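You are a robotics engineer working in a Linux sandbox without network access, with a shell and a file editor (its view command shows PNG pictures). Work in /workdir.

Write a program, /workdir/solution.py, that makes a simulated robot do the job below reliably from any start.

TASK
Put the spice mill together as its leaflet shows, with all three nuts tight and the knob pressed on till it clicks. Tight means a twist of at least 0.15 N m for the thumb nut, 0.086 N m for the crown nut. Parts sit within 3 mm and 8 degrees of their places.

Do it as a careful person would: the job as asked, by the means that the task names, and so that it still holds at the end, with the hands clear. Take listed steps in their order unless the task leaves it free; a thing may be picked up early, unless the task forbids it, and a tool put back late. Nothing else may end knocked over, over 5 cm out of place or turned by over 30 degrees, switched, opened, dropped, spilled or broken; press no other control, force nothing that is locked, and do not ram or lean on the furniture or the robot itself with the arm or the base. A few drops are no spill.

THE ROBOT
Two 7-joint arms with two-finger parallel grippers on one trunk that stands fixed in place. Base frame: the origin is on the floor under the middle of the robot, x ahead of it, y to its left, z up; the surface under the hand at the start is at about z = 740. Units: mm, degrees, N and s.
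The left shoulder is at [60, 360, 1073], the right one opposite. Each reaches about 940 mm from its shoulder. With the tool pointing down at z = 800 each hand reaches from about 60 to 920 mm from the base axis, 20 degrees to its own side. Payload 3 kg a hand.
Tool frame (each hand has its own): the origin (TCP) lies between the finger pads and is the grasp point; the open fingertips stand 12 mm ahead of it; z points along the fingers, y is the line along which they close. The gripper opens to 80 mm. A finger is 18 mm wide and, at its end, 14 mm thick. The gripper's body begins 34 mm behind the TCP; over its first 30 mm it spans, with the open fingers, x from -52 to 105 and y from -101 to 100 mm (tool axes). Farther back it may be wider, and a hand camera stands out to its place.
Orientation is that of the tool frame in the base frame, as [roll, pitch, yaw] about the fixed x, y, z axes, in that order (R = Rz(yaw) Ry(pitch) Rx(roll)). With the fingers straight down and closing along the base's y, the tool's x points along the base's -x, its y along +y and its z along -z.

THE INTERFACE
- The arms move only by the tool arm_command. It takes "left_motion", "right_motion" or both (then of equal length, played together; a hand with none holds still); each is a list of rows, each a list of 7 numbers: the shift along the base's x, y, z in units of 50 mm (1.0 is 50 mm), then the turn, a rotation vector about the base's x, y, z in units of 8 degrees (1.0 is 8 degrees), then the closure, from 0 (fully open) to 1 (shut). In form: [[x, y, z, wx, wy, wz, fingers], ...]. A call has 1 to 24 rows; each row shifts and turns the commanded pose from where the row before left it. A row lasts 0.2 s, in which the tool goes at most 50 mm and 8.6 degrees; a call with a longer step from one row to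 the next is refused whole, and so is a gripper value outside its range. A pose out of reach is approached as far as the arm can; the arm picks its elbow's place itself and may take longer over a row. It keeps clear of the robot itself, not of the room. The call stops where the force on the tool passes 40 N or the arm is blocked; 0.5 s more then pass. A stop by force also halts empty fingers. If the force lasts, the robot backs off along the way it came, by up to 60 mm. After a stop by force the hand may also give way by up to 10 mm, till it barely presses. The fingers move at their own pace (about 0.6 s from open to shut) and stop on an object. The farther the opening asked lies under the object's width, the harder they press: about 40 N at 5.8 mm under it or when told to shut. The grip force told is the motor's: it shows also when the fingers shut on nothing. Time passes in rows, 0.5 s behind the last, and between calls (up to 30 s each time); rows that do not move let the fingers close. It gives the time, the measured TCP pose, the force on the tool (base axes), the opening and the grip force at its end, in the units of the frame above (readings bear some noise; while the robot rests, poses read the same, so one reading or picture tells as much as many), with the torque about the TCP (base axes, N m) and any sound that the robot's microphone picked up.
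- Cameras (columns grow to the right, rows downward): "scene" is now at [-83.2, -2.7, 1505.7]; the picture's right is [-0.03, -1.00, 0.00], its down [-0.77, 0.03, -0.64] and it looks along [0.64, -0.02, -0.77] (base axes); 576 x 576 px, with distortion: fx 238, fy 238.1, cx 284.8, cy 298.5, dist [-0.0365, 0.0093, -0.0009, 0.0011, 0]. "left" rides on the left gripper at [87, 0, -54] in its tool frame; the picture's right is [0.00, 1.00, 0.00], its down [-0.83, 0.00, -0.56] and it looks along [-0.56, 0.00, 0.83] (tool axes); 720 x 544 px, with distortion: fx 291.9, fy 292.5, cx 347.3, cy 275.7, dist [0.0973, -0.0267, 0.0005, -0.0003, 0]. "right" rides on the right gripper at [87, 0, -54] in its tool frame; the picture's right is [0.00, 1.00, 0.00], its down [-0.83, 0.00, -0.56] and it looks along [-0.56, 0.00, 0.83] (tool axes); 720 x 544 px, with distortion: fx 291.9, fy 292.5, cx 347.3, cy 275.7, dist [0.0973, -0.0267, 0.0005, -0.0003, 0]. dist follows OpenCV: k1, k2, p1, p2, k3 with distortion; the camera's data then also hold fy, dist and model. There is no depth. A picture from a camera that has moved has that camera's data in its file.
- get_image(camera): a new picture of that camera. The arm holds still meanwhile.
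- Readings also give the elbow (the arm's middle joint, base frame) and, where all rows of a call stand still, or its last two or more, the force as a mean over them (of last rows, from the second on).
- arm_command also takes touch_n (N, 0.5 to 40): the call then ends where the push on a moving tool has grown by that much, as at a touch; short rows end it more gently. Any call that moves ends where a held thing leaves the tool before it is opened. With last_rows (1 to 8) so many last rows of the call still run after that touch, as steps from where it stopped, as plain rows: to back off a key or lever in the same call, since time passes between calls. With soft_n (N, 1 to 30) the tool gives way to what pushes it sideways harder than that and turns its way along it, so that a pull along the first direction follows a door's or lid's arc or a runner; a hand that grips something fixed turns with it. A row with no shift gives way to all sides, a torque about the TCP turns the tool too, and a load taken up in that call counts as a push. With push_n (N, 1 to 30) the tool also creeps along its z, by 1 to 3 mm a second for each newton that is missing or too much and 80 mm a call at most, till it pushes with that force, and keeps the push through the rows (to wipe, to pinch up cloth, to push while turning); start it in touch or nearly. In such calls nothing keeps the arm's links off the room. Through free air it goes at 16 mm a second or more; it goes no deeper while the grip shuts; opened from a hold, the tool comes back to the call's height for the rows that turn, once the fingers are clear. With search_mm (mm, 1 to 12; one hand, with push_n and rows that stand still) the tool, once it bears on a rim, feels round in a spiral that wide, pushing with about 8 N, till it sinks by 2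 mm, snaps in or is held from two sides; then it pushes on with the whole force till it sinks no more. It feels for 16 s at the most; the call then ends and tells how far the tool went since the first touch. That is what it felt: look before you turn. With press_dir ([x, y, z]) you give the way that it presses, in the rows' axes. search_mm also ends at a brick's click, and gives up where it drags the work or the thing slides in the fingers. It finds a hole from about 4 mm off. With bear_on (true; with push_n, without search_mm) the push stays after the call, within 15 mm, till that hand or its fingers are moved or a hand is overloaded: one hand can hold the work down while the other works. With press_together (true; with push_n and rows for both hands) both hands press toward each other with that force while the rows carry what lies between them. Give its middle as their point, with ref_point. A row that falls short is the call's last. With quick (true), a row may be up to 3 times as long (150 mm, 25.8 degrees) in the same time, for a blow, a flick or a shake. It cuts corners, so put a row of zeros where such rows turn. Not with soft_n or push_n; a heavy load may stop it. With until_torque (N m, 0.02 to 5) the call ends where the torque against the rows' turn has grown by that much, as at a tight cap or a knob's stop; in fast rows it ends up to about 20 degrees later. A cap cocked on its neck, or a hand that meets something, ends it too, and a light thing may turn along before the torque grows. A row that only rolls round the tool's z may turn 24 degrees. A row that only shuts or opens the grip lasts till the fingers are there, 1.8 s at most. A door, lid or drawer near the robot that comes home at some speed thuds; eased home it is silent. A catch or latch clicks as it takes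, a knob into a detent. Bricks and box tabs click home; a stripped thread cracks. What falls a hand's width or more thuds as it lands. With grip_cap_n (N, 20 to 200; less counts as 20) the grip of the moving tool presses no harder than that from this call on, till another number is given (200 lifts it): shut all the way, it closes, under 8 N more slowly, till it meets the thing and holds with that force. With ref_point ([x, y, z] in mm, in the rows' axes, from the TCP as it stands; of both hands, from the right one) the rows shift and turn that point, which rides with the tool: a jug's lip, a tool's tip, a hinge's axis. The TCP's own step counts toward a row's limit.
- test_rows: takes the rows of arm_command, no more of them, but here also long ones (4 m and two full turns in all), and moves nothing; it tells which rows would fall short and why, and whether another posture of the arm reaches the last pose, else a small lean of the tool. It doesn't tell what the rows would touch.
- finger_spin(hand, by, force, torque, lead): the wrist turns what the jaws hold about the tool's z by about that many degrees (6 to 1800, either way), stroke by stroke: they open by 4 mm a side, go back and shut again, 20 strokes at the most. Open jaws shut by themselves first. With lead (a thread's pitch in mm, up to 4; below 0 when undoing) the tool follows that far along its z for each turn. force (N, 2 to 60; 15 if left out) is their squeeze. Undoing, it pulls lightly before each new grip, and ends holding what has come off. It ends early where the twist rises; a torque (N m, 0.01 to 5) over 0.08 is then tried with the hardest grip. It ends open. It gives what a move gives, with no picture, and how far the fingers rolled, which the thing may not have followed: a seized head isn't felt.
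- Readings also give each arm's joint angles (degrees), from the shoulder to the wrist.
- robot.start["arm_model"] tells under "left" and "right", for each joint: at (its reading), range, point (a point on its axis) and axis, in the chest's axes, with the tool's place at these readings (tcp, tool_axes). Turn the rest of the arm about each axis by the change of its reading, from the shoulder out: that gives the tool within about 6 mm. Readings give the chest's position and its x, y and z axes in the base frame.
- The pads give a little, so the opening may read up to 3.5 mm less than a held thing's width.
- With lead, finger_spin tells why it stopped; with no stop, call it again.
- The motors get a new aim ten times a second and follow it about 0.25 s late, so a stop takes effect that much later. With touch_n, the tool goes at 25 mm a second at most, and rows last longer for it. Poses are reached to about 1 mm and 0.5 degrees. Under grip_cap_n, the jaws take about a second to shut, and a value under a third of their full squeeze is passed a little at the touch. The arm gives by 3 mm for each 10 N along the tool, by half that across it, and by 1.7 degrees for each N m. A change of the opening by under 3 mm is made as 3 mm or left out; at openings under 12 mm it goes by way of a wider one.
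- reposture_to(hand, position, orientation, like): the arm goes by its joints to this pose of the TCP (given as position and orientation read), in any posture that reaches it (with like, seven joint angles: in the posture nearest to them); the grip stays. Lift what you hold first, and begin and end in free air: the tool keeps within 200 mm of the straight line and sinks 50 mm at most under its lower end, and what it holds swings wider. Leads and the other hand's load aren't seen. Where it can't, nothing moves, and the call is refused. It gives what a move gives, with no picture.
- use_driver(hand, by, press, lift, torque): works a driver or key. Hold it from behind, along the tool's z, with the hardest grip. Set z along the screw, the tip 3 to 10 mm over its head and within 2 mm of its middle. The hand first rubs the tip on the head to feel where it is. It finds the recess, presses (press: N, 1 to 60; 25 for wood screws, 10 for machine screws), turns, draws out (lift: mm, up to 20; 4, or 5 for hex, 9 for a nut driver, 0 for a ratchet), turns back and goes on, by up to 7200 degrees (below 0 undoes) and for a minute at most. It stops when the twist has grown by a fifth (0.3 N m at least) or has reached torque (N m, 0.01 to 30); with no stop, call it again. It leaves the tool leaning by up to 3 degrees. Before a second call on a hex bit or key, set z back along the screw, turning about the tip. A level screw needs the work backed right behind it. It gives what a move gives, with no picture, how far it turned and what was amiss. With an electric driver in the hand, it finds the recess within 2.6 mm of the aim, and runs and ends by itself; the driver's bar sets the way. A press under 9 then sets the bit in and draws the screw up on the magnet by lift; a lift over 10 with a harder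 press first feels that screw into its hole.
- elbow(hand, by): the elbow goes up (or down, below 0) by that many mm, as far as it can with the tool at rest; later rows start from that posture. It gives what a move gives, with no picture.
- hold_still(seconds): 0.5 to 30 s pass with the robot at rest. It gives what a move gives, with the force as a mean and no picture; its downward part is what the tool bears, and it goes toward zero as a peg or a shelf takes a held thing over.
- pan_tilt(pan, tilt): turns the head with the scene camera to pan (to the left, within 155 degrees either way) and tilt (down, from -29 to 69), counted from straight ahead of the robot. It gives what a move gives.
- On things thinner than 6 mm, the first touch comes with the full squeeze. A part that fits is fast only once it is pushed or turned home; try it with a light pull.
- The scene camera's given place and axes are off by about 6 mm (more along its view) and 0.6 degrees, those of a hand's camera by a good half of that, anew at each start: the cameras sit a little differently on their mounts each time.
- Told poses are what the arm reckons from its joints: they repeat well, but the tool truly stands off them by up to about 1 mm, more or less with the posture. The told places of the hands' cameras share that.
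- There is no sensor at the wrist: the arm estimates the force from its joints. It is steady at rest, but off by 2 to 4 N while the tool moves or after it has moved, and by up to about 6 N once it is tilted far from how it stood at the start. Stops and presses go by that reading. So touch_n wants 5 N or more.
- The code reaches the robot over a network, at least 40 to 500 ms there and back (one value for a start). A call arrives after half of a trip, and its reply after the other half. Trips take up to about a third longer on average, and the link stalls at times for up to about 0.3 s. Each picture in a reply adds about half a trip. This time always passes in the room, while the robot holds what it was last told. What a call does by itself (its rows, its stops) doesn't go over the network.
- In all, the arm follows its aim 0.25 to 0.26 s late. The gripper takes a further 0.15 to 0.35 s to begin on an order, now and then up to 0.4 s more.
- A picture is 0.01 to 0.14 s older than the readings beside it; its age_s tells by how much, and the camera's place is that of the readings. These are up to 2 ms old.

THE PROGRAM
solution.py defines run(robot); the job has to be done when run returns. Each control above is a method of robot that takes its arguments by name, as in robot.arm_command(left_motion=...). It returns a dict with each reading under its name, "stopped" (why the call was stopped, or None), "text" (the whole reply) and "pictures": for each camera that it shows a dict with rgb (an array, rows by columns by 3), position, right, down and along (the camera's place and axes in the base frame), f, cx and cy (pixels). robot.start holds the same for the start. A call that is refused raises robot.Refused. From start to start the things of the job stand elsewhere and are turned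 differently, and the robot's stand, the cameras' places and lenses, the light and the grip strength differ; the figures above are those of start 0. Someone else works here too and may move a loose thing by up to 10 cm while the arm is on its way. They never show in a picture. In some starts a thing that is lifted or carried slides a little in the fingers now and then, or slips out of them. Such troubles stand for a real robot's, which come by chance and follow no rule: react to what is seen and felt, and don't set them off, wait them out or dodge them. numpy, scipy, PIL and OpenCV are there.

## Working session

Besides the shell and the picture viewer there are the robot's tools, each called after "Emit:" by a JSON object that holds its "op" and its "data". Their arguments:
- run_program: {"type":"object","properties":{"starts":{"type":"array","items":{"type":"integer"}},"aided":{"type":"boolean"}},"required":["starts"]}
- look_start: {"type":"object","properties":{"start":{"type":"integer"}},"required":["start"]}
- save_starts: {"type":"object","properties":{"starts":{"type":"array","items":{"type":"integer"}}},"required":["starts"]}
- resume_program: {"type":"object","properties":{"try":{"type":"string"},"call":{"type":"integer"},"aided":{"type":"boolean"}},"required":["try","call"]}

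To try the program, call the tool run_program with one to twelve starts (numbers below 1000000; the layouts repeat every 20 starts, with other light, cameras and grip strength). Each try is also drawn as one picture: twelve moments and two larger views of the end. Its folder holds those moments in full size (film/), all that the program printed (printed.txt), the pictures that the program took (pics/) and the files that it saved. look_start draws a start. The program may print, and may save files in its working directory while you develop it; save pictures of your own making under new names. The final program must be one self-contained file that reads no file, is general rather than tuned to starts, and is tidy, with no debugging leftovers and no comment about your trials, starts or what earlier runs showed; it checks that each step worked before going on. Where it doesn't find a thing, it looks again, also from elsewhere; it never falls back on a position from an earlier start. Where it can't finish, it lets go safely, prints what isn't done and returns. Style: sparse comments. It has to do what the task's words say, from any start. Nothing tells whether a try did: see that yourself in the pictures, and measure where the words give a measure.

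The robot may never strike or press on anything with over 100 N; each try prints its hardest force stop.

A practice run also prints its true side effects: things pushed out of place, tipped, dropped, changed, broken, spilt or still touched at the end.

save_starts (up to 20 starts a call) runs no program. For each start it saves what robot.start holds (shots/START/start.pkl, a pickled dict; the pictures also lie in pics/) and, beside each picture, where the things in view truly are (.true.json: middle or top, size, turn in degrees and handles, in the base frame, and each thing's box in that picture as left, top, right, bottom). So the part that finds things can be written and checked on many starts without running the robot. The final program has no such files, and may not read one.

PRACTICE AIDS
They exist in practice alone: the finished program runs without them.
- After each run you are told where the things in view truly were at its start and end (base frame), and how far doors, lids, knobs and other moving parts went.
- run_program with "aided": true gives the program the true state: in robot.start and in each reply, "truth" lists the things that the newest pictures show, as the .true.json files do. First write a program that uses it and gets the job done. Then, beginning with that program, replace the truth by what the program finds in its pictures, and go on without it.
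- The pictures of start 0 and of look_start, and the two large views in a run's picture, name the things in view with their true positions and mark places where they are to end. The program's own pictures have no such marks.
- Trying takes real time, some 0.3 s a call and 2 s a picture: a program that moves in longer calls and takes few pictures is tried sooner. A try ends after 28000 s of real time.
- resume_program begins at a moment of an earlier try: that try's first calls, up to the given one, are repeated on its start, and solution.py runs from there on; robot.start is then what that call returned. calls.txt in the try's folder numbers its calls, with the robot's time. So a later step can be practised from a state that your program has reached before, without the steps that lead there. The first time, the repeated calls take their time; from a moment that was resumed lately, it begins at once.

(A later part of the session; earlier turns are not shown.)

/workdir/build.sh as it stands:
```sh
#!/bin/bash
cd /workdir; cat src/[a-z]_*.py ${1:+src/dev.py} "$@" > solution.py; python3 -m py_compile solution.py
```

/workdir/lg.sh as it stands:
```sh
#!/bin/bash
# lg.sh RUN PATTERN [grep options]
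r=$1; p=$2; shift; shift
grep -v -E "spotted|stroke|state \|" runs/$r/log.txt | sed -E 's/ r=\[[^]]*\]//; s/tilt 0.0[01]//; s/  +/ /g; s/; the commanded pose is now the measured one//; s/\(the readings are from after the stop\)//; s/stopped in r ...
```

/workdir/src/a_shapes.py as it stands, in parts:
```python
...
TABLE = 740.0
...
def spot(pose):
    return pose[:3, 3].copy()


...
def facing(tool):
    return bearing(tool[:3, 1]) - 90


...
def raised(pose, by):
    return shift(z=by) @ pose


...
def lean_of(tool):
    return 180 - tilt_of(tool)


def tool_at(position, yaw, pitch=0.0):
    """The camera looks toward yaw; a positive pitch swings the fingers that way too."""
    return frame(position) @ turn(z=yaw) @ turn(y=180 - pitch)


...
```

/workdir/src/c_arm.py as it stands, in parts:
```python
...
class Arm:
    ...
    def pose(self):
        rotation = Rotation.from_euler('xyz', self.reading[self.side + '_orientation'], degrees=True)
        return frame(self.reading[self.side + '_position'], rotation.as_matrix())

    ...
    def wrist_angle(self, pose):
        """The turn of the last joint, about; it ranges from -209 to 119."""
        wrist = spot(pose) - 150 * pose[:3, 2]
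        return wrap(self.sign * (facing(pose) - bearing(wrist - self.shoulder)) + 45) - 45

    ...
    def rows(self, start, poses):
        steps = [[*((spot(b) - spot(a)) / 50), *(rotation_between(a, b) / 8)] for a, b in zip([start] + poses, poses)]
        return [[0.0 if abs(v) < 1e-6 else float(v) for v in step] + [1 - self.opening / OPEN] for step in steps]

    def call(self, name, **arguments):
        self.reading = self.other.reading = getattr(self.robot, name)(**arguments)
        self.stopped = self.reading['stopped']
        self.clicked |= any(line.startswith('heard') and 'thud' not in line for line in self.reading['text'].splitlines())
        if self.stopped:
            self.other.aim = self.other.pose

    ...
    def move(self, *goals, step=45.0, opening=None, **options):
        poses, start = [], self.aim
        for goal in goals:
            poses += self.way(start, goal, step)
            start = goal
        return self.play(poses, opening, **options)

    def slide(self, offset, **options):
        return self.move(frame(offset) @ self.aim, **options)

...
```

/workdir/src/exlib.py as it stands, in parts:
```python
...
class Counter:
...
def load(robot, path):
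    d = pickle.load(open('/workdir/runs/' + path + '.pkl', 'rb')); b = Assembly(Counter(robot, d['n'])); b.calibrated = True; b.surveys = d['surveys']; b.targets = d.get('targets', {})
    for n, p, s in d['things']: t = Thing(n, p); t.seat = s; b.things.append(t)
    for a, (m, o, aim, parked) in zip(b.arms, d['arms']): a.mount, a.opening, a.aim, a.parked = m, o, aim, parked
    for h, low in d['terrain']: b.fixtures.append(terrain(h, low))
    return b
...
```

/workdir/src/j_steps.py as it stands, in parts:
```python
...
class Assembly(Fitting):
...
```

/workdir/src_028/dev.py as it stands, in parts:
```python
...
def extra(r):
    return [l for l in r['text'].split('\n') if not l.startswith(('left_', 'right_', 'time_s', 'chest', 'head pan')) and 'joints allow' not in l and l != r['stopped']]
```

```bash
cd /workdir && ls runs/029_start2/pics | head -4; f=$(ls runs/029_start2/pics/*.json | sed -n 30p); cat $f | tr -d ' \n' | cut -c1-700; echo; python3 - <<'E'
import pickle, numpy as np
s=pickle.load(open('shots/1/start.pkl','rb'))
for side in ('left','right'):
    m=s['arm_model'][side]; print(side, {k:v for k,v in m.items() if k!='joints'})
    for j in m.get('joints',[]): print('  ',j)
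print([k for k in s])
E
```

```text
000_left.json
000_left.png
000_right.json
000_right.png
{"position":[431.1,-247.8,828.0],"right":[-0.9603,0.2787,0.0025],"down":[0.2321,0.7944,0.5614],"along":[0.1545,0.5397,-0.8275],"f":291.9,"cx":347.3,"cy":275.7,"fy":292.5,"dist":[0.0973,-0.0267,0.0005,-0.0003,0],"model":"radial","age_s":0.085}

left {'at': [8.24, -12.96, 6.4, 135.12, 1.71, 57.85, 13.71], 'range': [[-164.0, 164.0], [-99.0, 99.0], [-164.0, 164.0], [6.0, 174.0], [-164.0, 164.0], [-33.0, 179.0], [-209.0, 119.0]], 'point': [[60.0, 360.0, 0.0], [60.0, 360.0, 0.0], [-10.1, 370.2, 307.9], [67.6, 349.6, 326.3], [425.5, 260.6, 191.3], [425.5, 260.6, 191.3], [510.9, 240.0, 84.2]], 'axis': [[0.0, 0.0, -1.0], [0.1434, 0.9897, 0.0], [0.222, -0.0322, -0.9745], [0.25, 0.9679, 0.025], [-0.8223, 0.1986, 0.5332], [0.2346, 0.9721, -0.0002], [0.0013, -0.0001, 1.0]], 'slides': [False, False, False, False, False, False, False], 'tcp': [510.8, 240.0, -15.8], 'tool_axes': [[-1.0, -0.0024, 0.0013], [-0.0024, 1.0, 0.0001], [-0.0013, 0.0001, -1.0]]}
right {'at': [14.07, 18.96, 5.03, 96.02, -1.78, 65.18, 19.52], 'range': [[-164.0, 164.0], [-99.0, 99.0], [-164.0, 164.0], [6.0, 174.0], [-164.0, 164.0], [-33.0, 179.0], [-209.0, 119.0]], 'point': [[60.0, -360.0, 0.0], [60.0, -360.0, 0.0], [159.6, -335.0, 298.9], [233.2, -309.1, 272.1], [595.0, -183.2, 185.3], [595.0, -183.2, 185.3], [677.7, -153.7, 78.2]], 'axis': [[0.0, 0.0, 1.0], [-0.2432, 0.97, 0.0], [0.3152, 0.079, 0.9457], [-0.3226, 0.9461, 0.0285], [0.8546, 0.3041, -0.421], [-0.3351, 0.9422, 0.0002], [-0.0013, -0.0002, -1.0]], 'slides': [False, False, False, False, False, False, False], 'tcp': [677.6, -153.7, -21.8], 'tool_axes': [[-1.0, -0.0011, 0.0013], [-0.0011, 1.0, -0.0002], [-0.0013, -0.0002, -1.0]]}
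['stopped', 'text', 'time_s', 'left_position', 'left_orientation', 'left_contact_force', 'left_ft_torque', 'left_grip_width', 'left_grip_force', 'left_joint angles', 'left_elbow', 'right_position', 'right_orientation', 'right_contact_force', 'right_ft_torque', 'right_grip_width', 'right_grip_force', 'right_joint angles', 'right_elbow', 'chest position', 'chest axes', 'head pan, tilt', 'pictures', 'arm_model']
```

```bash
cd /workdir && cat > src/ex15.py <<'E'
def run(robot):
    b = Assembly(Counter(robot)); a = b.arms[1]; a.opening = 0
    def tell(tag):
        r = a.reading; print(tag, r['time_s'], 'R', r['right_joint angles'], r['right_elbow'], spot(a.pose).round(0), round(facing(a.pose)), round(lean_of(a.pose)), 'L', r['left_joint angles'], extra(r))
    tell('begin')
    goal = raised(a.pose, -40)
    print(robot.test_rows(right_motion=a.rows(a.pose, [goal]))['text'])
    e = Rotation.from_matrix(a.pose[:3, :3]).as_euler('xyz', degrees=True)
    up = raised(a.pose, 60); a.move(up); tell('up')
    try:
        a.call('reposture_to', hand='right', position=spot(up).tolist(), orientation=e.tolist(), like=[40, 0, 0, 120, 0, 60, 0]); tell('repo')
    except robot.Refused as x: print(x)
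    a.aim = a.pose
    a.slide([0, 0, -100]); tell('down')
    a.slide([0, 0, 100]); tell('up')
    for k in range(3):
        a.move(tool_at([430, -440, TABLE + 280], 0)); tell('park')
        a.move(tool_at([450, 0, TABLE + 200], 30)); tell('in')
        a.move(tool_at([750, 0, TABLE + 200], -30)); tell('far')
E
./build.sh src/exlib.py src/ex15.py
```

```text
(no output)
```

Emit:
{"op": "resume_program", "data": {"try": "029_start2", "call": 298}}

```text
start 2: the program ran to its end; ended at 567 s after 14 calls; force stops 0; side effects: sm nut1 is still touched; picture: runs/033_start2/film.png
truly, at the start (base frame, mm): spice mill box middle [770.0, 104.0, 788.0], turned -97.0 degrees; mill drawer middle [460.0, -149.0, 760.0], turned 164.0 degrees; mill spindle middle [715.0, 250.0, 798.0], turned -100.0 degrees; cone burr middle [546.0, 205.0, 750.0], turned -93.0 degrees; ring burr middle [590.0, 406.0, 748.0], turned 66.0 degrees; brass spacer middle [533.0, 145.0, 750.0], turned -163.0 degrees; mill hopper middle [803.0, 402.0, 761.0], turned 18.0 degrees; nylon washer middle [710.0, -272.0, 742.0], turned -56.0 degrees; copper collar middle [626.0, 312.0, 744.0], turned -88.0 degrees; mill crank middle [615.0, 107.0, 750.0], turned 29.0 degrees; thumb nut middle [831.0, -58.0, 747.0], turned 19.0 degrees; thumb nut middle [933.0, -273.0, 747.0], turned 103.0 degrees; crown nut middle [746.0, -107.0, 749.0], turned -177.0 degrees; crank knob middle [539.0, -4.0, 753.0], turned 141.0 degrees; spindle block middle [715.0, 250.0, 751.0], turned -100.0 degrees
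truly, at the end (base frame, mm): spice mill box middle [601.0, -64.0, 788.0], turned -89.0 degrees; mill drawer middle [567.0, -64.0, 770.0], turned -89.0 degrees; mill spindle middle [601.0, -64.0, 840.0], turned -107.0 degrees; cone burr middle [601.0, -64.0, 817.0], turned -85.0 degrees; ring burr middle [601.0, -63.0, 818.0], turned 92.0 degrees; brass spacer middle [601.0, -63.0, 837.0], turned -145.0 degrees; mill hopper middle [601.0, -64.0, 839.0], turned 91.0 degrees; nylon washer middle [710.0, -272.0, 742.0], turned -56.0 degrees; copper collar middle [626.0, 312.0, 744.0], turned -88.0 degrees; mill crank middle [615.0, 107.0, 750.0], turned 29.0 degrees; thumb nut middle [831.0, -58.0, 747.0], turned 19.0 degrees; thumb nut middle [757.0, -2.0, 932.0], turned -120.0 degrees; crown nut middle [746.0, -107.0, 749.0], turned -177.0 degrees; crank knob middle [460.0, 120.0, 757.0], turned 164.0 degrees; spice mill leaflet middle [1013.0, 45.0, 873.0], turned -90.0 degrees; spindle block middle [715.0, 250.0, 751.0], turned -100.0 degrees
 R [163.7, -68.6, -90.9, 127.3, -94.5, 118.8, -28.5] [366.1, -363.1, 1186.7] [418. -19. 924.] -226 47 L [15.7, -29.5, -27.8, 152.9, -16.6, 54.8, 0.7] ['right hand out of reach, approached as far as the arm can: row 18 (row 18: joint 1 at its end (1 is at the shoulder); short by 36.0 mm and 0.0 degrees)']
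right hand would fall short: row 1 (row 1: joint 1 at its end (1 is at the shoulder); short by 30.0 mm and 0.0 degrees; another posture of the arm reaches the last pose)
up 529.4 R [162.0, -66.0, -84.0, 126.0, -90.2, 121.9, -31.9] [357.1, -369.9, 1210.0] [418. -19. 983.] -226 47 L [15.7, -29.5, -27.8, 152.9, -16.6, 54.8, 0.7] []
repo 533.1 R [74.0, 5.1, -16.3, 130.1, -48.8, 67.5, -48.0] [111.9, -263.1, 1381.0] [418. -20. 983.] -225 47 L [15.7, -29.5, -27.8, 152.9, -16.6, 54.8, 0.7] []
down 534.5 R [71.9, 17.2, -15.5, 130.7, -51.3, 57.4, -39.4] [134.1, -205.9, 1351.1] [417. -20. 884.] -225 47 L [15.7, -29.5, -27.8, 152.9, -16.6, 54.8, 0.7] []
up 535.9 R [71.7, 5.0, -14.0, 130.1, -48.8, 67.7, -48.0] [113.0, -263.8, 1381.0] [418. -20. 984.] -225 47 L [15.7, -29.5, -27.8, 152.9, -16.6, 54.8, 0.7] []
park 541.3 R [29.3, -34.2, -41.0, 152.2, -25.5, 57.7, 7.6] [-23.0, -469.1, 1369.1] [ 430. -441. 1020.] 0 0 L [15.7, -29.5, -27.8, 152.9, -16.6, 54.8, 0.7] []
in 544.8 R [60.9, 7.7, -18.3, 130.2, 3.8, 42.5, 9.8] [140.9, -267.9, 1376.0] [450.  -1. 941.] 30 0 L [15.7, -29.5, -27.7, 153.0, -16.6, 54.8, 0.7] []
far 547.2 R [42.3, 55.7, -27.4, 56.4, 23.6, 72.8, 48.6] [309.0, -184.9, 1190.8] [750.  -1. 941.] -30 0 L [15.7, -29.5, -27.7, 153.0, -16.6, 54.8, 0.7] []
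park 551.4 R [32.1, -35.4, -43.3, 151.9, -27.6, 58.6, 9.5] [-24.1, -479.2, 1365.0] [ 430. -439. 1021.] 0 0 L [15.7, -29.4, -27.7, 152.9, -16.6, 54.8, 0.7] []
in 554.9 R [66.5, 8.0, -24.0, 130.2, 5.2, 42.6, 8.8] [138.1, -265.0, 1375.1] [450.  -1. 941.] 30 0 L [15.7, -29.5, -27.7, 152.9, -16.6, 54.8, 0.6] []
far 558.3 R [43.6, 55.4, -29.1, 57.5, 25.0, 72.1, 47.9] [305.9, -181.0, 1193.1] [749.   0. 942.] -30 0 L [15.6, -29.5, -27.7, 152.9, -16.6, 54.8, 0.6] []
park 561.6 R [35.7, -37.9, -46.6, 151.7, -30.8, 60.3, 12.4] [-26.0, -496.0, 1357.0] [ 429. -439. 1022.] 0 0 L [15.6, -29.5, -27.7, 152.9, -16.5, 54.8, 0.6] []
in 564.4 R [71.2, 8.4, -28.5, 130.1, 6.4, 42.5, 8.1] [135.1, -261.0, 1375.2] [449.   1. 942.] 30 0 L [15.6, -29.5, -27.7, 153.0, -16.6, 54.8, 0.7] []
far 567.0 R [45.4, 57.0, -33.4, 56.3, 29.0, 73.5, 46.8] [304.9, -176.9, 1187.1] [750.   1. 942.] -30 0 L [15.6, -29.5, -27.7, 152.9, -16.5, 54.8, 0.6] []
```

```bash
cd /workdir; cat runs/033_start2/printed.txt | cut -c1-400
```

```text
begin 528.0 R [163.7, -68.6, -90.9, 127.3, -94.5, 118.8, -28.5] [366.1, -363.1, 1186.7] [418. -19. 924.] -226 47 L [15.7, -29.5, -27.8, 152.9, -16.6, 54.8, 0.7] ['right hand out of reach, approached as far as the arm can: row 18 (row 18: joint 1 at its end (1 is at the shoulder); short by 36.0 mm and 0.0 degrees)']
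right hand would fall short: row 1 (row 1: joint 1 at its end (1 is at the shoulder); short by 30.0 mm and 0.0 degrees; another posture of the arm reaches the last pose)
up 529.4 R [162.0, -66.0, -84.0, 126.0, -90.2, 121.9, -31.9] [357.1, -369.9, 1210.0] [418. -19. 983.] -226 47 L [15.7, -29.5, -27.8, 152.9, -16.6, 54.8, 0.7] []
repo 533.1 R [74.0, 5.1, -16.3, 130.1, -48.8, 67.5, -48.0] [111.9, -263.1, 1381.0] [418. -20. 983.] -225 47 L [15.7, -29.5, -27.8, 152.9, -16.6, 54.8, 0.7] []
down 534.5 R [71.9, 17.2, -15.5, 130.7, -51.3, 57.4, -39.4] [134.1, -205.9, 1351.1] [417. -20. 884.] -225 47 L [15.7, -29.5, -27.8, 152.9, -16.6, 54.8, 0.7] []
up 535.9 R [71.7, 5.0, -14.0, 130.1, -48.8, 67.7, -48.0] [113.0, -263.8, 1381.0] [418. -20. 984.] -225 47 L [15.7, -29.5, -27.8, 152.9, -16.6, 54.8, 0.7] []
park 541.3 R [29.3, -34.2, -41.0, 152.2, -25.5, 57.7, 7.6] [-23.0, -469.1, 1369.1] [ 430. -441. 1020.] 0 0 L [15.7, -29.5, -27.8, 152.9, -16.6, 54.8, 0.7] []
in 544.8 R [60.9, 7.7, -18.3, 130.2, 3.8, 42.5, 9.8] [140.9, -267.9, 1376.0] [450.  -1. 941.] 30 0 L [15.7, -29.5, -27.7, 153.0, -16.6, 54.8, 0.7] []
far 547.2 R [42.3, 55.7, -27.4, 56.4, 23.6, 72.8, 48.6] [309.0, -184.9, 1190.8] [750.  -1. 941.] -30 0 L [15.7, -29.5, -27.7, 153.0, -16.6, 54.8, 0.7] []
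park 551.4 R [32.1, -35.4, -43.3, 151.9, -27.6, 58.6, 9.5] [-24.1, -479.2, 1365.0] [ 430. -439. 1021.] 0 0 L [15.7, -29.4, -27.7, 152.9, -16.6, 54.8, 0.7] []
in 554.9 R [66.5, 8.0, -24.0, 130.2, 5.2, 42.6, 8.8] [138.1, -265.0, 1375.1] [450.  -1. 941.] 30 0 L [15.7, -29.5, -27.7, 152.9, -16.6, 54.8, 0.6] []
far 558.3 R [43.6, 55.4, -29.1, 57.5, 25.0, 72.1, 47.9] [305.9, -181.0, 1193.1] [749.   0. 942.] -30 0 L [15.6, -29.5, -27.7, 152.9, -16.6, 54.8, 0.6] []
park 561.6 R [35.7, -37.9, -46.6, 151.7, -30.8, 60.3, 12.4] [-26.0, -496.0, 1357.0] [ 429. -439. 1022.] 0 0 L [15.6, -29.5, -27.7, 152.9, -16.5, 54.8, 0.6] []
in 564.4 R [71.2, 8.4, -28.5, 130.1, 6.4, 42.5, 8.1] [135.1, -261.0, 1375.2] [449.   1. 942.] 30 0 L [15.6, -29.5, -27.7, 153.0, -16.6, 54.8, 0.7] []
far 567.0 R [45.4, 57.0, -33.4, 56.3, 29.0, 73.5, 46.8] [304.9, -176.9, 1187.1] [750.   1. 942.] -30 0 L [15.6, -29.5, -27.7, 152.9, -16.5, 54.8, 0.6] []
```

```bash
cd /workdir && cat > src/ex15.py <<'E'
def run(robot):
    b = Assembly(Counter(robot)); a = b.arms[1]; a.opening = 0
    def tell(tag):
        r = a.reading; print(tag, r['time_s'], r['right_joint angles'], r['right_elbow'], spot(a.pose).round(1), round(facing(a.pose)), round(lean_of(a.pose)), 'J7est %.0f' % a.wrist_angle(a.pose), [l[:120] for l in extra(r)])
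    def up():
        try: a.call('elbow', hand='right', by=200); tell('  elbow')
        except robot.Refused as x: print(x)
    tell('begin'); up()
    a.slide([0, 0, 100]); up()
    for p in (tool_at([430, -440, TABLE + 280], 0), tool_at([450, 0, TABLE + 200], 30), tool_at([400, -200, TABLE + 100], -100), tool_at([750, 0, TABLE + 200], -30), tool_at([500, -200, TABLE + 130], 134, 47), tool_at([430, -440, TABLE + 280], 0)):
        a.move(p); tell('move'); up()
E
./build.sh src/exlib.py src/ex15.py
```

```text
(no output)
```

Emit:
{"op": "resume_program", "data": {"try": "029_start2", "call": 298}}

```text
start 2: the program ran to its end; ended at 571 s after 16 calls; force stops 0; side effects: sm nut1 is still touched; picture: runs/034_start2/film.png
truly, at the start (base frame, mm): spice mill box middle [770.0, 104.0, 788.0], turned -97.0 degrees; mill drawer middle [460.0, -149.0, 760.0], turned 164.0 degrees; mill spindle middle [715.0, 250.0, 798.0], turned -100.0 degrees; cone burr middle [546.0, 205.0, 750.0], turned -93.0 degrees; ring burr middle [590.0, 406.0, 748.0], turned 66.0 degrees; brass spacer middle [533.0, 145.0, 750.0], turned -163.0 degrees; mill hopper middle [803.0, 402.0, 761.0], turned 18.0 degrees; nylon washer middle [710.0, -272.0, 742.0], turned -56.0 degrees; copper collar middle [626.0, 312.0, 744.0], turned -88.0 degrees; mill crank middle [615.0, 107.0, 750.0], turned 29.0 degrees; thumb nut middle [831.0, -58.0, 747.0], turned 19.0 degrees; thumb nut middle [933.0, -273.0, 747.0], turned 103.0 degrees; crown nut middle [746.0, -107.0, 749.0], turned -177.0 degrees; crank knob middle [539.0, -4.0, 753.0], turned 141.0 degrees; spindle block middle [715.0, 250.0, 751.0], turned -100.0 degrees
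truly, at the end (base frame, mm): spice mill box middle [601.0, -64.0, 788.0], turned -89.0 degrees; mill drawer middle [567.0, -64.0, 770.0], turned -89.0 degrees; mill spindle middle [601.0, -64.0, 840.0], turned -107.0 degrees; ring burr middle [601.0, -63.0, 818.0], turned 92.0 degrees; brass spacer middle [601.0, -63.0, 837.0], turned -145.0 degrees; mill hopper middle [601.0, -64.0, 839.0], turned 91.0 degrees; nylon washer middle [710.0, -272.0, 742.0], turned -56.0 degrees; copper collar middle [626.0, 312.0, 744.0], turned -88.0 degrees; mill crank middle [615.0, 107.0, 750.0], turned 29.0 degrees; thumb nut middle [831.0, -58.0, 747.0], turned 19.0 degrees; thumb nut middle [439.0, -438.0, 1009.0], turned -90.0 degrees; crown nut middle [746.0, -107.0, 749.0], turned -177.0 degrees; crank knob middle [460.0, 120.0, 757.0], turned 164.0 degrees; yellow dot key middle [720.0, -454.0, 749.0], turned -90.0 degrees; orange dot key middle [720.0, -365.0, 749.0], turned -90.0 degrees; sharp key middle [745.0, -412.0, 754.0], turned -90.0 degrees
egin 528.0 [163.7, -68.6, -90.9, 127.3, -94.5, 118.8, -28.5] [366.1, -363.1, 1186.7] [417.8 -19.3 923.6] -226 47 J7est -78 ['right hand out of reach, approached as far as the arm can: row 18 (row 18: joint 1 at its end (1 is at the shoulder); sh']
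  elbow 529.0 [163.8, -67.4, -91.3, 127.2, -93.7, 117.6, -28.5] [364.0, -363.0, 1192.9] [417.8 -19.1 923.6] -226 47 J7est -78 ['right hand out of reach, approached as far as the arm can: row 1']
  elbow 532.6 [161.5, -7.4, -101.2, 127.6, -53.3, 77.3, -47.8] [138.9, -300.9, 1383.8] [ 417.9  -18.1 1023.8] -226 47 J7est -78 ['right hand out of reach, approached as far as the arm can: row 1']
move 538.1 [54.1, -55.4, -61.1, 149.7, -49.0, 73.0, 26.4] [-20.9, -595.0, 1284.9] [ 429.2 -439.4 1019.1] 0 0 J7est -12 []
  elbow 540.3 [2.6, -27.2, -14.8, 153.5, -8.4, 53.2, -5.8] [-12.0, -384.1, 1390.9] [ 429.1 -439.1 1018.9] 0 0 J7est -12 ['right hand out of reach, approached as far as the arm can: row 1']
move 543.9 [29.2, 7.6, 13.6, 130.4, -2.8, 41.9, 14.6] [157.1, -283.8, 1376.1] [450.   -0.3 939.7] 30 0 J7est 13 []
  elbow 545.0 [29.2, 7.6, 13.6, 130.4, -2.9, 41.9, 14.6] [157.1, -283.8, 1376.1] [449.9  -0.4 939.6] 30 0 J7est 13 ['right hand out of reach, approached as far as the arm can: row 1']
move 550.4 [89.6, 3.5, -62.1, 160.3, 8.7, 18.5, 119.1] [133.0, -303.1, 1386.0] [ 400.1 -199.9  840. ] -100 0 J7est 125 []
  elbow 551.5 [89.6, 3.5, -62.1, 160.3, 8.7, 18.5, 119.1] [133.0, -303.1, 1386.0] [ 400.1 -199.8  840. ] -100 0 J7est 125 ['right hand out of reach, approached as far as the arm can: row 1']
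move 554.3 [42.2, 56.0, -27.1, 55.9, 23.2, 72.9, 48.7] [309.9, -183.9, 1189.0] [749.7   0.4 940. ] -30 0 J7est 57 []
  elbow 555.6 [38.3, 54.3, -19.5, 56.6, 16.5, 71.6, 51.2] [314.1, -194.0, 1194.0] [749.8  -0.  939.7] -30 0 J7est 57 ['right hand out of reach, approached as far as the arm can: row 1']
move 562.4 [-26.4, 26.0, 34.5, 124.6, 25.3, 65.5, -142.4] [259.2, -407.0, 1327.0] [ 499.7 -200.2  870.3] -226 47 J7est -125 []
  elbow 563.7 [-18.5, 24.1, 26.4, 124.3, 29.0, 67.0, -145.1] [258.0, -388.0, 1330.9] [ 499.7 -199.6  869.7] -226 47 J7est -125 ['right hand out of reach, approached as far as the arm can: row 1']
move 569.1 [-50.4, -32.5, 38.0, 152.4, 23.3, 56.6, -30.7] [25.9, -239.0, 1373.8] [ 430.6 -438.9 1019.3] 0 0 J7est -12 []
  elbow 570.6 [-33.5, -27.9, 21.5, 153.0, 12.3, 53.7, -21.8] [10.1, -291.0, 1388.1] [ 430.9 -439.  1019.6] 0 0 J7est -12 ['right hand out of reach, approached as far as the arm can: row 1']
```

```bash
cd /workdir; cat runs/034_start2/printed.txt | cut -c1-300
```

```text
begin 528.0 [163.7, -68.6, -90.9, 127.3, -94.5, 118.8, -28.5] [366.1, -363.1, 1186.7] [417.8 -19.3 923.6] -226 47 J7est -78 ['right hand out of reach, approached as far as the arm can: row 18 (row 18: joint 1 at its end (1 is at the shoulder); sh']
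  elbow 529.0 [163.8, -67.4, -91.3, 127.2, -93.7, 117.6, -28.5] [364.0, -363.0, 1192.9] [417.8 -19.1 923.6] -226 47 J7est -78 ['right hand out of reach, approached as far as the arm can: row 1']
  elbow 532.6 [161.5, -7.4, -101.2, 127.6, -53.3, 77.3, -47.8] [138.9, -300.9, 1383.8] [ 417.9  -18.1 1023.8] -226 47 J7est -78 ['right hand out of reach, approached as far as the arm can: row 1']
move 538.1 [54.1, -55.4, -61.1, 149.7, -49.0, 73.0, 26.4] [-20.9, -595.0, 1284.9] [ 429.2 -439.4 1019.1] 0 0 J7est -12 []
  elbow 540.3 [2.6, -27.2, -14.8, 153.5, -8.4, 53.2, -5.8] [-12.0, -384.1, 1390.9] [ 429.1 -439.1 1018.9] 0 0 J7est -12 ['right hand out of reach, approached as far as the arm can: row 1']
move 543.9 [29.2, 7.6, 13.6, 130.4, -2.8, 41.9, 14.6] [157.1, -283.8, 1376.1] [450.   -0.3 939.7] 30 0 J7est 13 []
  elbow 545.0 [29.2, 7.6, 13.6, 130.4, -2.9, 41.9, 14.6] [157.1, -283.8, 1376.1] [449.9  -0.4 939.6] 30 0 J7est 13 ['right hand out of reach, approached as far as the arm can: row 1']
move 550.4 [89.6, 3.5, -62.1, 160.3, 8.7, 18.5, 119.1] [133.0, -303.1, 1386.0] [ 400.1 -199.9  840. ] -100 0 J7est 125 []
  elbow 551.5 [89.6, 3.5, -62.1, 160.3, 8.7, 18.5, 119.1] [133.0, -303.1, 1386.0] [ 400.1 -199.8  840. ] -100 0 J7est 125 ['right hand out of reach, approached as far as the arm can: row 1']
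move 554.3 [42.2, 56.0, -27.1, 55.9, 23.2, 72.9, 48.7] [309.9, -183.9, 1189.0] [749.7   0.4 940. ] -30 0 J7est 57 []
  elbow 555.6 [38.3, 54.3, -19.5, 56.6, 16.5, 71.6, 51.2] [314.1, -194.0, 1194.0] [749.8  -0.  939.7] -30 0 J7est 57 ['right hand out of reach, approached as far as the arm can: row 1']
move 562.4 [-26.4, 26.0, 34.5, 124.6, 25.3, 65.5, -142.4] [259.2, -407.0, 1327.0] [ 499.7 -200.2  870.3] -226 47 J7est -125 []
  elbow 563.7 [-18.5, 24.1, 26.4, 124.3, 29.0, 67.0, -145.1] [258.0, -388.0, 1330.9] [ 499.7 -199.6  869.7] -226 47 J7est -125 ['right hand out of reach, approached as far as the arm can: row 1']
move 569.1 [-50.4, -32.5, 38.0, 152.4, 23.3, 56.6, -30.7] [25.9, -239.0, 1373.8] [ 430.6 -438.9 1019.3] 0 0 J7est -12 []
  elbow 570.6 [-33.5, -27.9, 21.5, 153.0, 12.3, 53.7, -21.8] [10.1, -291.0, 1388.1] [ 430.9 -439.  1019.6] 0 0 J7est -12 ['right hand out of reach, approached as far as the arm can: row 1']
```

```bash
cd /workdir && A=60 B=82 W=260 ./lg.sh 029_start6 "c"; grep -A3 -m1 TROUBLE runs/029_start6/log.txt | cut -c1-200; sed -n 824,836p runs/029_start1/calls.txt | tr '\n' ';'; for s in 1 2 7 8; do A=1 W=200 ./lg.sh 029_start$s "knob"; done
```

```text
#29 c67 held knob [746.77 -155.42 14.05 yaw -99.62 tilt 90.16] d=[ 0.17 -0.43 1.07] s=0.77 ERR [ 0.9 -1.6 1. ] true yaw 119.0 tilt 90
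#30 c70 held knob [562.45 -203.91 57.67 yaw 85.10 tilt 89.93] d=[-0.06 1.94 0.04] s=0.56 ERR [ 0.6 -0.5 0.7] true yaw 107.0 tilt 90
 c72 EVENT stopped in row 1 (right hand): the force on the tool passed its limit at 45 N  ['stops so far: 1, the hardest at 45 N']
!!! TROUBLE put_down:1347 < carry:1414 < place_box:1473 < insert_drawer:1760 < work:1967 the knob did not come down level
!!! TROUBLE put_down:1347 < carry:1414 < place_box:1473 < insert_drawer:1760 < work:1967 the knob did not come down level
  c75 state | t=158.9 left p=[430.  437.7 279.8] F=[ 0.4 -0.9  1.5] w=39.8  
  c75 state | t=158.9 right p=[ 582.5 -194.9   81.3] F=[ 2.5 -0.8 -2. ] w=45.6  
#31 c110 box box [678.08 7.47 -0.25 yaw -82.67 tilt 0.00] d=[ 0.02 -0.02 -0.03] r=[-0.    0.   -0.01] s=0.72 ERR [ 0.1 -0.5 -0.3] true yaw -83.0 tilt 0
824 1347.2 s arm_command;825 1352.7 s arm_command;826 1352.8 s get_image;827 1354.0 s arm_command;828 1355.1 s arm_command;829 1355.9 s arm_command;830 1356.8 s arm_command;831 1357.7 s arm_command;832 1358.6 s arm_command;833 1359.6 s arm_command;834 1360.5 s arm_command;835 1361.9 s arm_command;836 1363.2 s arm_command;#19 c82 out drawer knob [530.86 30.46 29.96 yaw -89.59 tilt 90.00] d=[-49. -0.35 -0. ] s=0.30 
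#21 c92 out drawer knob [581.29 30.58 29.24 yaw -89.56 tilt 90.00] d=[1. 0.01 0. ] s=0.28 
 c812 carry knob to [460. -0.] pitch 24 tilt 0 right p=[ 429.9 -440.2 280.6] F=[ 0.5 0.2 -0.6] w=39.8 
#92 c817 found knob [612.10 -269.49 13.90 yaw -51.33 tilt 90.00] d=[-0.61 0.12 0.82] s=0.79 ERR [-0.7 -0.1 0.9] true yaw 119.0 tilt 90
#93 c823 held knob [613.39 -271.67 12.56 yaw -54.13 tilt 87.40] d=[ 1.13 -2.3 -1.34] s=0.68 ERR [ 0.6 -1.3 0.3] true yaw 40.0 tilt 90
#94 c826 held knob [459.52 -0.55 52.11 yaw -23.13 tilt 1.10] d=[-0.13 -0.6 2.26] s=0.55 ERR [-0.8 -0.5 2.1] true yaw 157.0 tilt 0
!!! TROUBLE put_down:1347 < carry:1414 < fetch:1441 < bring:1632 < press_knob:1887 < work:1967 the knob did not come down level
 c35 carry knob to [460. 120.] pitch 24 tilt 0 right p=[ 429.6 -439.1 279.8] F=[-0.1 2.4 -0.5] w=79.9 
#2 c40 found knob [527.15 6.99 13.04 yaw -46.07 tilt 90.00] d=[ 0.31 -0.02 0.64] s=0.71 ERR [-0. -1.2 0. ] true yaw 141.0 tilt 90
#3 c50 held knob [527.86 6.71 11.67 yaw -45.73 tilt 87.63] d=[ 0.55 -0.43 -1.37] s=0.65 ERR [ 1.7 -1.5 -0.6] true yaw -146.0 tilt 90
#4 c53 held knob [460.67 120.52 48.55 yaw -16.50 tilt 2.15] d=[ 1.12 -0.94 -1.07] s=0.69 ERR [ 0. -0.4 0.5] true yaw 164.0 tilt 1
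#16 c142 out drawer knob [474.41 -66.15 29.97 yaw -89.17 tilt 90.00] d=[-48.99 -0.71 -0. ] s=0.41 
#18 c152 out drawer knob [523.50 -65.53 29.81 yaw -89.04 tilt 90.00] d=[0. 0. 0.] s=0.39 
#32 c200 out drawer knob [518.80 -39.24 29.86 yaw -80.15 tilt 90.00] d=[-52.22 -9.07 -0. ] s=0.27 
#34 c210 out drawer knob [572.04 -30.02 29.91 yaw -80.17 tilt 90.00] d=[ 0.99 0.17 -0. ] s=0.33 
 c1010 carry knob to [460. -0.] pitch 24 tilt 0 right p=[ 430.1 -438.7 278.8] F=[-0.5 -0.7 1.2] w=39.5 
#110 c1015 found knob [559.05 -223.25 13.92 yaw -25.01 tilt 90.00] d=[-0.16 -0.87 0.05] s=0.72 ERR [-0.5 -0.4 0.9] true yaw 154.0 tilt 90
#111 c1025 held knob [560.04 -223.90 15.16 yaw 155.95 tilt 92.12] d=[ 0.89 -0.85 1.24] s=0.67 ERR [ 0.5 -1. 1.5] true yaw -144.0 tilt 90
#112 c1028 held knob [458.71 2.88 52.42 yaw -25.58 tilt 1.32] d=[-2.21 0.4 4.33] s=0.72 ERR [-2.9 0.7 4.4] true yaw 155.0 tilt 1
#113 c1037 found knob [460.93 1.58 0.58 yaw -25.45 ] d=[0.93 1.58 0.58] s=0.68 ERR [-1.1 0.6 0.6] true yaw 155.0 tilt 0
#114 c1044 held knob [460.24 1.47 1.61 yaw -25.44 tilt 0.64] d=[-0.81 -0.01 1.04] s=0.62 ERR [-0.9 -0.7 1.6] true yaw 155.0 tilt 0
!!! TROUBLE travel:781 < looks:1240 < look_at_mill:1621 < bring:1638 < press_knob:1887 < work:1967 the right hand was stopped on its way: stopped in row 7 (right hand): the held thing left the tool
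 c134 carry knob to [576. 245.74] pitch 0 tilt 90 left p=[430. 440.4 279.4] F=[ 1. 1. -0.2] w=80.0 
#7 c139 found knob [501.51 101.56 13.21 yaw -100.16 tilt 90.00] d=[ 0.15 0.39 -0.31] s=0.77 ERR [0.5 0.8 0.2] true yaw 73.0 tilt 90
#8 c149 held knob [500.88 101.78 14.07 yaw -161.03 tilt 89.95] d=[-0.66 0.06 0.86] s=0.68 ERR [-0.1 1. 1.1] true yaw 80.0 tilt 90
#9 c152 held knob [576.74 246.96 59.11 yaw 95.42 tilt 90.02] d=[0.05 0.04 0.67] s=0.78 ERR [0.8 1.2 1.1] true yaw 30.0 tilt 90
#16 c197 out drawer knob [521.62 61.46 31.04 yaw -93.38 tilt 90.00] d=[-48.91 2.89 -0. ] s=0.37 
#18 c207 out drawer knob [570.97 58.21 30.75 yaw -93.37 tilt 90.00] d=[0. 0. 0.] s=0.39 
```

```bash
cd /workdir && for s in 8 10 4; do echo "== $s"; grep -B5 -A2 -m1 -E "TROUBLE.*(free way|look from|not turn)" runs/029_start$s/log.txt | cut -c1-260 | sed -E 's/  +/ /g; s/ r=\[[^]]*\]//'; done; echo; A=1 B=70 W=170 ./lg.sh 029_start6 "c"; grep spotted runs/029_start6/log.txt | grep -E "c35 .*drawer" | cut -c1-200
```

```text
== 8
#74 c738 found crank [683.68 -142.39 0.34 yaw 35.25 tilt 0.00] d=[-1.73 0.05 0.23] s=0.92 ERR [-0.9 -0.6 0.3] true yaw 35.0 tilt 0
#75 c745 held crank [684.86 -142.13 0.15 yaw 35.65 tilt 0.52] d=[ 0.81 0.8 -0.19] s=0.86 ERR [-1. -0.2 0.5] true yaw 36.0 tilt 0
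#76 c749 box box [647.62 55.31 1.22 yaw -93.20 tilt 0.00] d=[-0.08 1.29 0.56] s=0.97 ERR [-0.4 1.3 1.2] true yaw -94.0 tilt 0
#77 c749 held crank [599.38 103.68 182.83 yaw -137.49 tilt 0.66] d=[-2.08 -1.33 -0.48] s=0.77 ERR [-1.1 -0.5 0.2] true yaw -137.0 tilt 0
 c755 sink -0.6 | t=1157.2 right p=[634.5 43.4 147. ] F=[-1.8 0.3 -1.3] w=17.4 
!!! TROUBLE route:773 < travel:780 < looks:1240 < look_at_mill:1621 < fit_crank:1859 < work:1967 there is no free way for the right hand
 c760 state | t=1164.3 left p=[429.7 440.1 280. ] F=[ 0.5 -0.5 -1.3] w=32.6 
 c760 state | t=1164.3 right p=[646.1 36.8 189.8] F=[-0.1 0.8 -1.2] w=29.4 
== 10
#74 c631 found crank [400.09 16.17 0.21 yaw 103.07 tilt 0.00] d=[ 0.39 -0.15 0.9 ] s=0.86 ERR [-0.1 -0.8 0.2] true yaw 103.0 tilt 0
#75 c642 held crank [399.85 15.95 -0.18 yaw 102.69 tilt 0.30] d=[ 0.04 -0.16 -0.39] s=0.78 ERR [-0.1 -0.9 -0.4] true yaw 103.0 tilt 0
#76 c645 box box [628.02 88.53 -0.47 yaw -83.01 tilt 0.01] d=[ 0.32 -0.13 0.18] s=0.82 ERR [ 0. 0.5 -0.5] true yaw -83.0 tilt 0
#77 c645 held crank [568.90 125.77 181.78 yaw -122.34 tilt 0.24] d=[-0.04 -0.25 -0.9 ] s=0.69 ERR [ 0.7 0.4 -0.1] true yaw -122.0 tilt 0
 c649 sink 0.5 | t=1027.3 left p=[618.8 73.2 147.3] F=[0.1 0.1 2.5] w=16.9 
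!!! TROUBLE vantage:1232 < looks:1240 < look_at_mill:1621 < fit_crank:1859 < work:1967 there is no place to look from
 c656 state | t=1037.2 left p=[629.7 70.2 195.2] F=[0.1 0.8 0. ] w=29.2 
 c656 state | t=1037.2 right p=[ 430.5 -439.8 279.7] F=[ 1. 0.3 -0.4] w=32.4 
== 4
 c752 sink 25.3 | t=1317.0 right p=[550.7 -70.8 171.9] F=[ 2.3 -0.6 1.2] w=17.3 ['right hand out of reach, approached as far as the arm can: row 1 (row 1: joint 1, 7 at its end (1 is at the shoulder); short by 26.0 mm and 1.0 degree']
 c753 sink 17.8 | t=1318.0 right p=[550.7 -72.1 164.2] F=[ 2. 0.3 -1. ] w=17.3 ['right hand out of reach, approached as far as the arm can: row 1 (row 1: joint 1, 7 at its end (1 is at the shoulder); short by 18.0 mm and 0.0 degree']
 c754 sink 10.0 | t=1319.1 right p=[550.8 -73.4 156.3] F=[ 0.7 -0.2 -0.1] w=17.3 ['right hand out of reach, approached as far as the arm can: row 1 (row 1: joint 1, 7 at its end (1 is at the shoulder); short by 10.0 mm and 0.0 degree']
 c755 search 2.3 | t=1331.8 right p=[550.3 -74.9 148.5] F=[1. 0.9 0.6] w=17.3 ['right hand out of reach, approached as far as the arm can: row 3 (row 3: joint 1, 7 at its end (1 is at the shoulder); short by 0.0 mm and 0.0 degrees']
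 c756 sink -0.1 | t=1332.9 right p=[550.4 -75.9 146.1] F=[ 2. 0.8 -0.2] w=17.3 
!!! TROUBLE swing:1690 < fit_crank:1857 < work:1967 the crank does not turn
 c757 state | t=1333.9 left p=[429.9 439.1 280. ] F=[ 0.9 -2.9 0.2] w=79.9 ['right hand out of reach, approached as far as the arm can: row 1 (row 1: joint 1, 7 at its end (1 is at the shoulder); short by 6.0 mm and 4.0 degrees']
 c757 state | t=1333.9 right p=[550.4 -75.8 146.1] F=[ 1.9 0.9 -0.4] w=17.3 ['right hand out of reach, approached as far as the arm can: row 1 (row 1: joint 1, 7 at its end (1 is at the shoulder); short by 6.0 mm and 4.0 degrees']

#0 c35 box box [660.15 -10.19 -0.39 yaw -90.00 ] d=[-0.14 0.29 0.03] s=0.75 ERR [ 0.1 -0.2 -0.4] true yaw -90.0 tilt 0
#26 c39 box box [660.04 -9.69 -0.18 yaw -89.91 ] d=[-0.1 0.5 0.21] s=0.95 ERR [ 0. 0.3 -0.2] true yaw -90.0 tilt 0
 c45 moved box 3 left p=[630.3 1.1 86.3] F=[-5.1 -1.9 -2.3] w=52.9 
#27 c52 box box [677.98 7.95 0.18 yaw -82.64 ] d=[-2.14 0.44 0.35] s=0.93 ERR [-0. -0. 0.2] true yaw -83.0 tilt 0
 c52 carry knob to [ 563.88 -205.41] pitch 15 tilt 90 right p=[ 429.4 -440.1 280. ] F=[ 2. 1. -2.4] w=80.1 
#28 c57 found knob [746.22 -155.43 12.98 yaw -130.47 tilt 90.00] d=[-0.15 0.19 0.34] s=0.76 ERR [ 0.3 -0.5 -0. ] true yaw -133.0 tilt 90
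#29 c67 held knob [746.77 -155.42 14.05 yaw -99.62 tilt 90.16] d=[ 0.17 -0.43 1.07] s=0.77 ERR [ 0.9 -1.6 1. ] true yaw 119.0 tilt 90
#30 c70 held knob [562.45 -203.91 57.67 yaw 85.10 tilt 89.93] d=[-0.06 1.94 0.04] s=0.56 ERR [ 0.6 -0.5 0.7] true yaw 107.0 tilt 90
#7 c35 spotted drawer [638.53 -168.59 0.11 yaw 79.69 tilt 0.00] d=[ 1.74 -1.52  0.11] r=[0.   0.   1.18] s=0.41 ERR [ 0.6 -1.2 -0.1] true yaw 80.0 tilt 0
#8 c35 spotted drawer [512.20 -145.50 0.17 yaw -100.37 tilt 0.00] d=[ 8.37 -9.15  0.17] r=[ 0.  -0.   5.4] s=0.31 ERR [-55.9   9.1  -0.1] true yaw 80.0 tilt 0
#9 c35 spotted drawer [489.84 -104.64 -0.43 yaw 9.28 tilt 0.00] d=[13.53 -7.22 -0.43] r=[ 0.   -0.    5.54] s=0.07 ERR [-118.9   91.4   -0.7] true yaw 80.0 tilt 0
#10 c35 spotted drawer [681.91 -158.88 0.72 yaw -88.15 tilt 0.00] d=[ 3.4  12.62  0.72] r=[ 0.   -0.    2.67] s=0.20 ERR [114.4   3.3   0.5] true yaw 80.0 tilt 0
#11 c35 spotted drawer [442.97 -265.21 0.12 yaw 177.48 tilt 0.00] d=[ 2.64 11.3   0.12] r=[-0.    0.   -1.98] s=0.03 ERR [-161.6 -139.7   -0.1] true yaw 80.0 tilt 0
#12 c35 spotted drawer [476.67 -161.19 -0.01 yaw -174.32 tilt 0.00] d=[ -7.67 -12.68  -0.01] r=[-0.   -0.    6.23] s=0.04 ERR [-122.8  -35.5   -0.3] true yaw 80.0 tilt 0
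```

```bash
cd /workdir && grep -n -E "stroke|tight|===|TROUBLE" runs/029_start3/log.txt | sed -E 's/ \| t=.*//' | awk '/done 7/{f=1} f' | awk 'NR>19' | cut -c1-200 | head -75 | awk 'NR<14 || NR>26'
```

```text
219:  c505 stroke 82.7 [0.01]
220:  c507 stroke 82.4 [0.03]
221:  c509 stroke 82.2 [-0.09]
222:  c511 stroke 81.9 [0.03]
223:  c517 stroke 81.6 [ 0.05 -0.01  0.06  0.03 -0.01]
224:  c527 stroke 81.3 [0.07 0.06 0.03 0.15 0.28 0.26 0.2  0.16 0.2 ]
225:  c533 stroke 81.3 [-0.12  0.09  0.02  0.02  0.28]
226:  c543 stroke 81.3 [-0.06  0.16  0.11  0.16  0.07  0.06 -0.14  0.2   0.25]
227:  c557 stroke 81.3 [0.01 0.14 0.36 0.06 0.16 0.15 0.22 0.13 0.07 0.02 0.19 0.27 0.22]
228:  c573 stroke 81.3 [ 0.22  0.35  0.26  0.13 -0.02  0.    0.44  0.19  0.25  0.15  0.22  0.15  0.09 -0.05  0.41]
229:  c587 stroke 81.3 [ 0.04 -0.1   0.31  0.27  0.25  0.3   0.14  0.14  0.1   0.14  0.04  0.07  0.32]
230:  c599 stroke 81.3 [ 0.05 -0.06  0.15  0.27  0.19  0.41  0.29  0.15 -0.09  0.03  0.21]
231:  c615 stroke 81.3 [ 0.36  0.35  0.28  0.21  0.19  0.04 -0.02  0.26  0.31  0.18  0.25  0.16  0.08 -0.08  0.1 ]
257:  c830 stroke 87.4 [-0.03]
258:  c832 stroke 87.2 [0.03]
259:  c834 stroke 86.9 [0.]
260:  c836 stroke 86.6 [0.08]
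261:  c838 stroke 86.3 [0.02]
262:  c840 stroke 86.1 [0.07]
263:  c842 stroke 85.8 [0.09]
264:  c844 stroke 85.5 [-0.13]
265:  c846 stroke 85.2 [-0.08]
266:  c848 stroke 84.9 [0.]
267:  c850 stroke 84.7 [-0.05]
268:  c852 stroke 84.4 [0.]
269:  c854 stroke 84.1 [0.]
270:  c856 stroke 83.8 [-0.05]
271:  c858 stroke 83.6 [-0.18]
272:  c860 stroke 83.3 [0.]
273:  c862 stroke 83.0 [0.06]
274:  c864 stroke 82.7 [0.03]
275:  c866 stroke 82.4 [-0.13]
276:  c868 stroke 82.2 [-0.03]
277:  c870 stroke 81.9 [-0.08]
278:  c876 stroke 81.6 [-0.07 -0.12  0.06 -0.1  -0.01]
279:  c882 stroke 81.3 [ 0.05 -0.07  0.05 -0.18  0.18]
280:  c892 stroke 81.3 [ 0.05 -0.04  0.11  0.18  0.26  0.04  0.06  0.02 -0.04]
281:  c905 stroke 81.3 [ 0.11  0.18  0.18  0.14  0.16  0.04  0.12 -0.04 -0.13  0.05 -0.18 -0.06]
282:  c914 stroke 81.3 [ 0.2   0.22  0.06 -0.04 -0.24  0.08  0.08 -0.  ]
283:  c924 stroke 81.3 [ 0.12  0.24  0.18  0.12  0.06 -0.04 -0.02  0.04  0.01]
284:  c934 stroke 81.3 [ 0.18  0.18  0.15  0.1   0.04 -0.2   0.08  0.02 -0.12]
285:  c944 stroke 81.3 [ 0.11  0.2   0.1   0.12  0.06  0.05 -0.16  0.08 -0.14]
286:  c954 stroke 81.3 [ 0.18  0.16  0.12  0.1  -0.04 -0.08 -0.04 -0.13 -0.04]
287:  c964 stroke 81.3 [-0.06  0.08 -0.18  0.16  0.04  0.16 -0.04 -0.01 -0.12]
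288:  c976 stroke 81.3 [ 0.15  0.2   0.18  0.05  0.03  0.03  0.16  0.22 -0.02  0.1  -0.18]
289:  c982 stroke 81.3 [ 0.06 -0.01 -0.04  0.06 -0.01]
290:  c988 stroke 81.3 [ 0.06 -0.   -0.22 -0.06 -0.13]
291:  c994 stroke 81.3 [ 0.02 -0.02 -0.22 -0.    0.05]
292:  c1000 stroke 81.3 [ 0.06 -0.04 -0.1  -0.05 -0.12]
293:  c1006 stroke 81.3 [ 0.08 -0.04 -0.16  0.06 -0.12]
294:  c1012 stroke 81.3 [ 0.06  0.1  -0.08 -0.06 -0.18]
295:  c1022 stroke 81.3 [ 0.14  0.16  0.08  0.08 -0.06  0.2   0.05  0.06 -0.02]
296:  c1028 stroke 81.3 [ 0.05 -0.   -0.12 -0.1  -0.13]
297:  c1034 stroke 81.3 [-0.04 -0.05 -0.22  0.04 -0.05]
298:  c1040 stroke 81.3 [ 0.04 -0.13 -0.07 -0.01 -0.04]
299:  c1050 stroke 81.3 [ 0.12  0.18  0.24  0.16  0.08  0.08 -0.16  0.08  0.12]
300:  c1056 stroke 81.3 [-0.12 -0.02 -0.13  0.05  0.08]
301:  c1062 stroke 81.3 [-0.08 -0.02 -0.1   0.06 -0.14]
302:  c1068 stroke 81.3 [-0.12 -0.05 -0.07 -0.07 -0.01]
303:  c1074 stroke 81.3 [-0.1  -0.06 -0.14  0.02 -0.1 ]
304:  c1080 stroke 81.3 [-0.06 -0.04 -0.14  0.08  0.01]
305:  c1090 stroke 81.3 [ 0.11  0.22  0.11 -0.   -0.04 -0.16  0.1  -0.05 -0.04]
```

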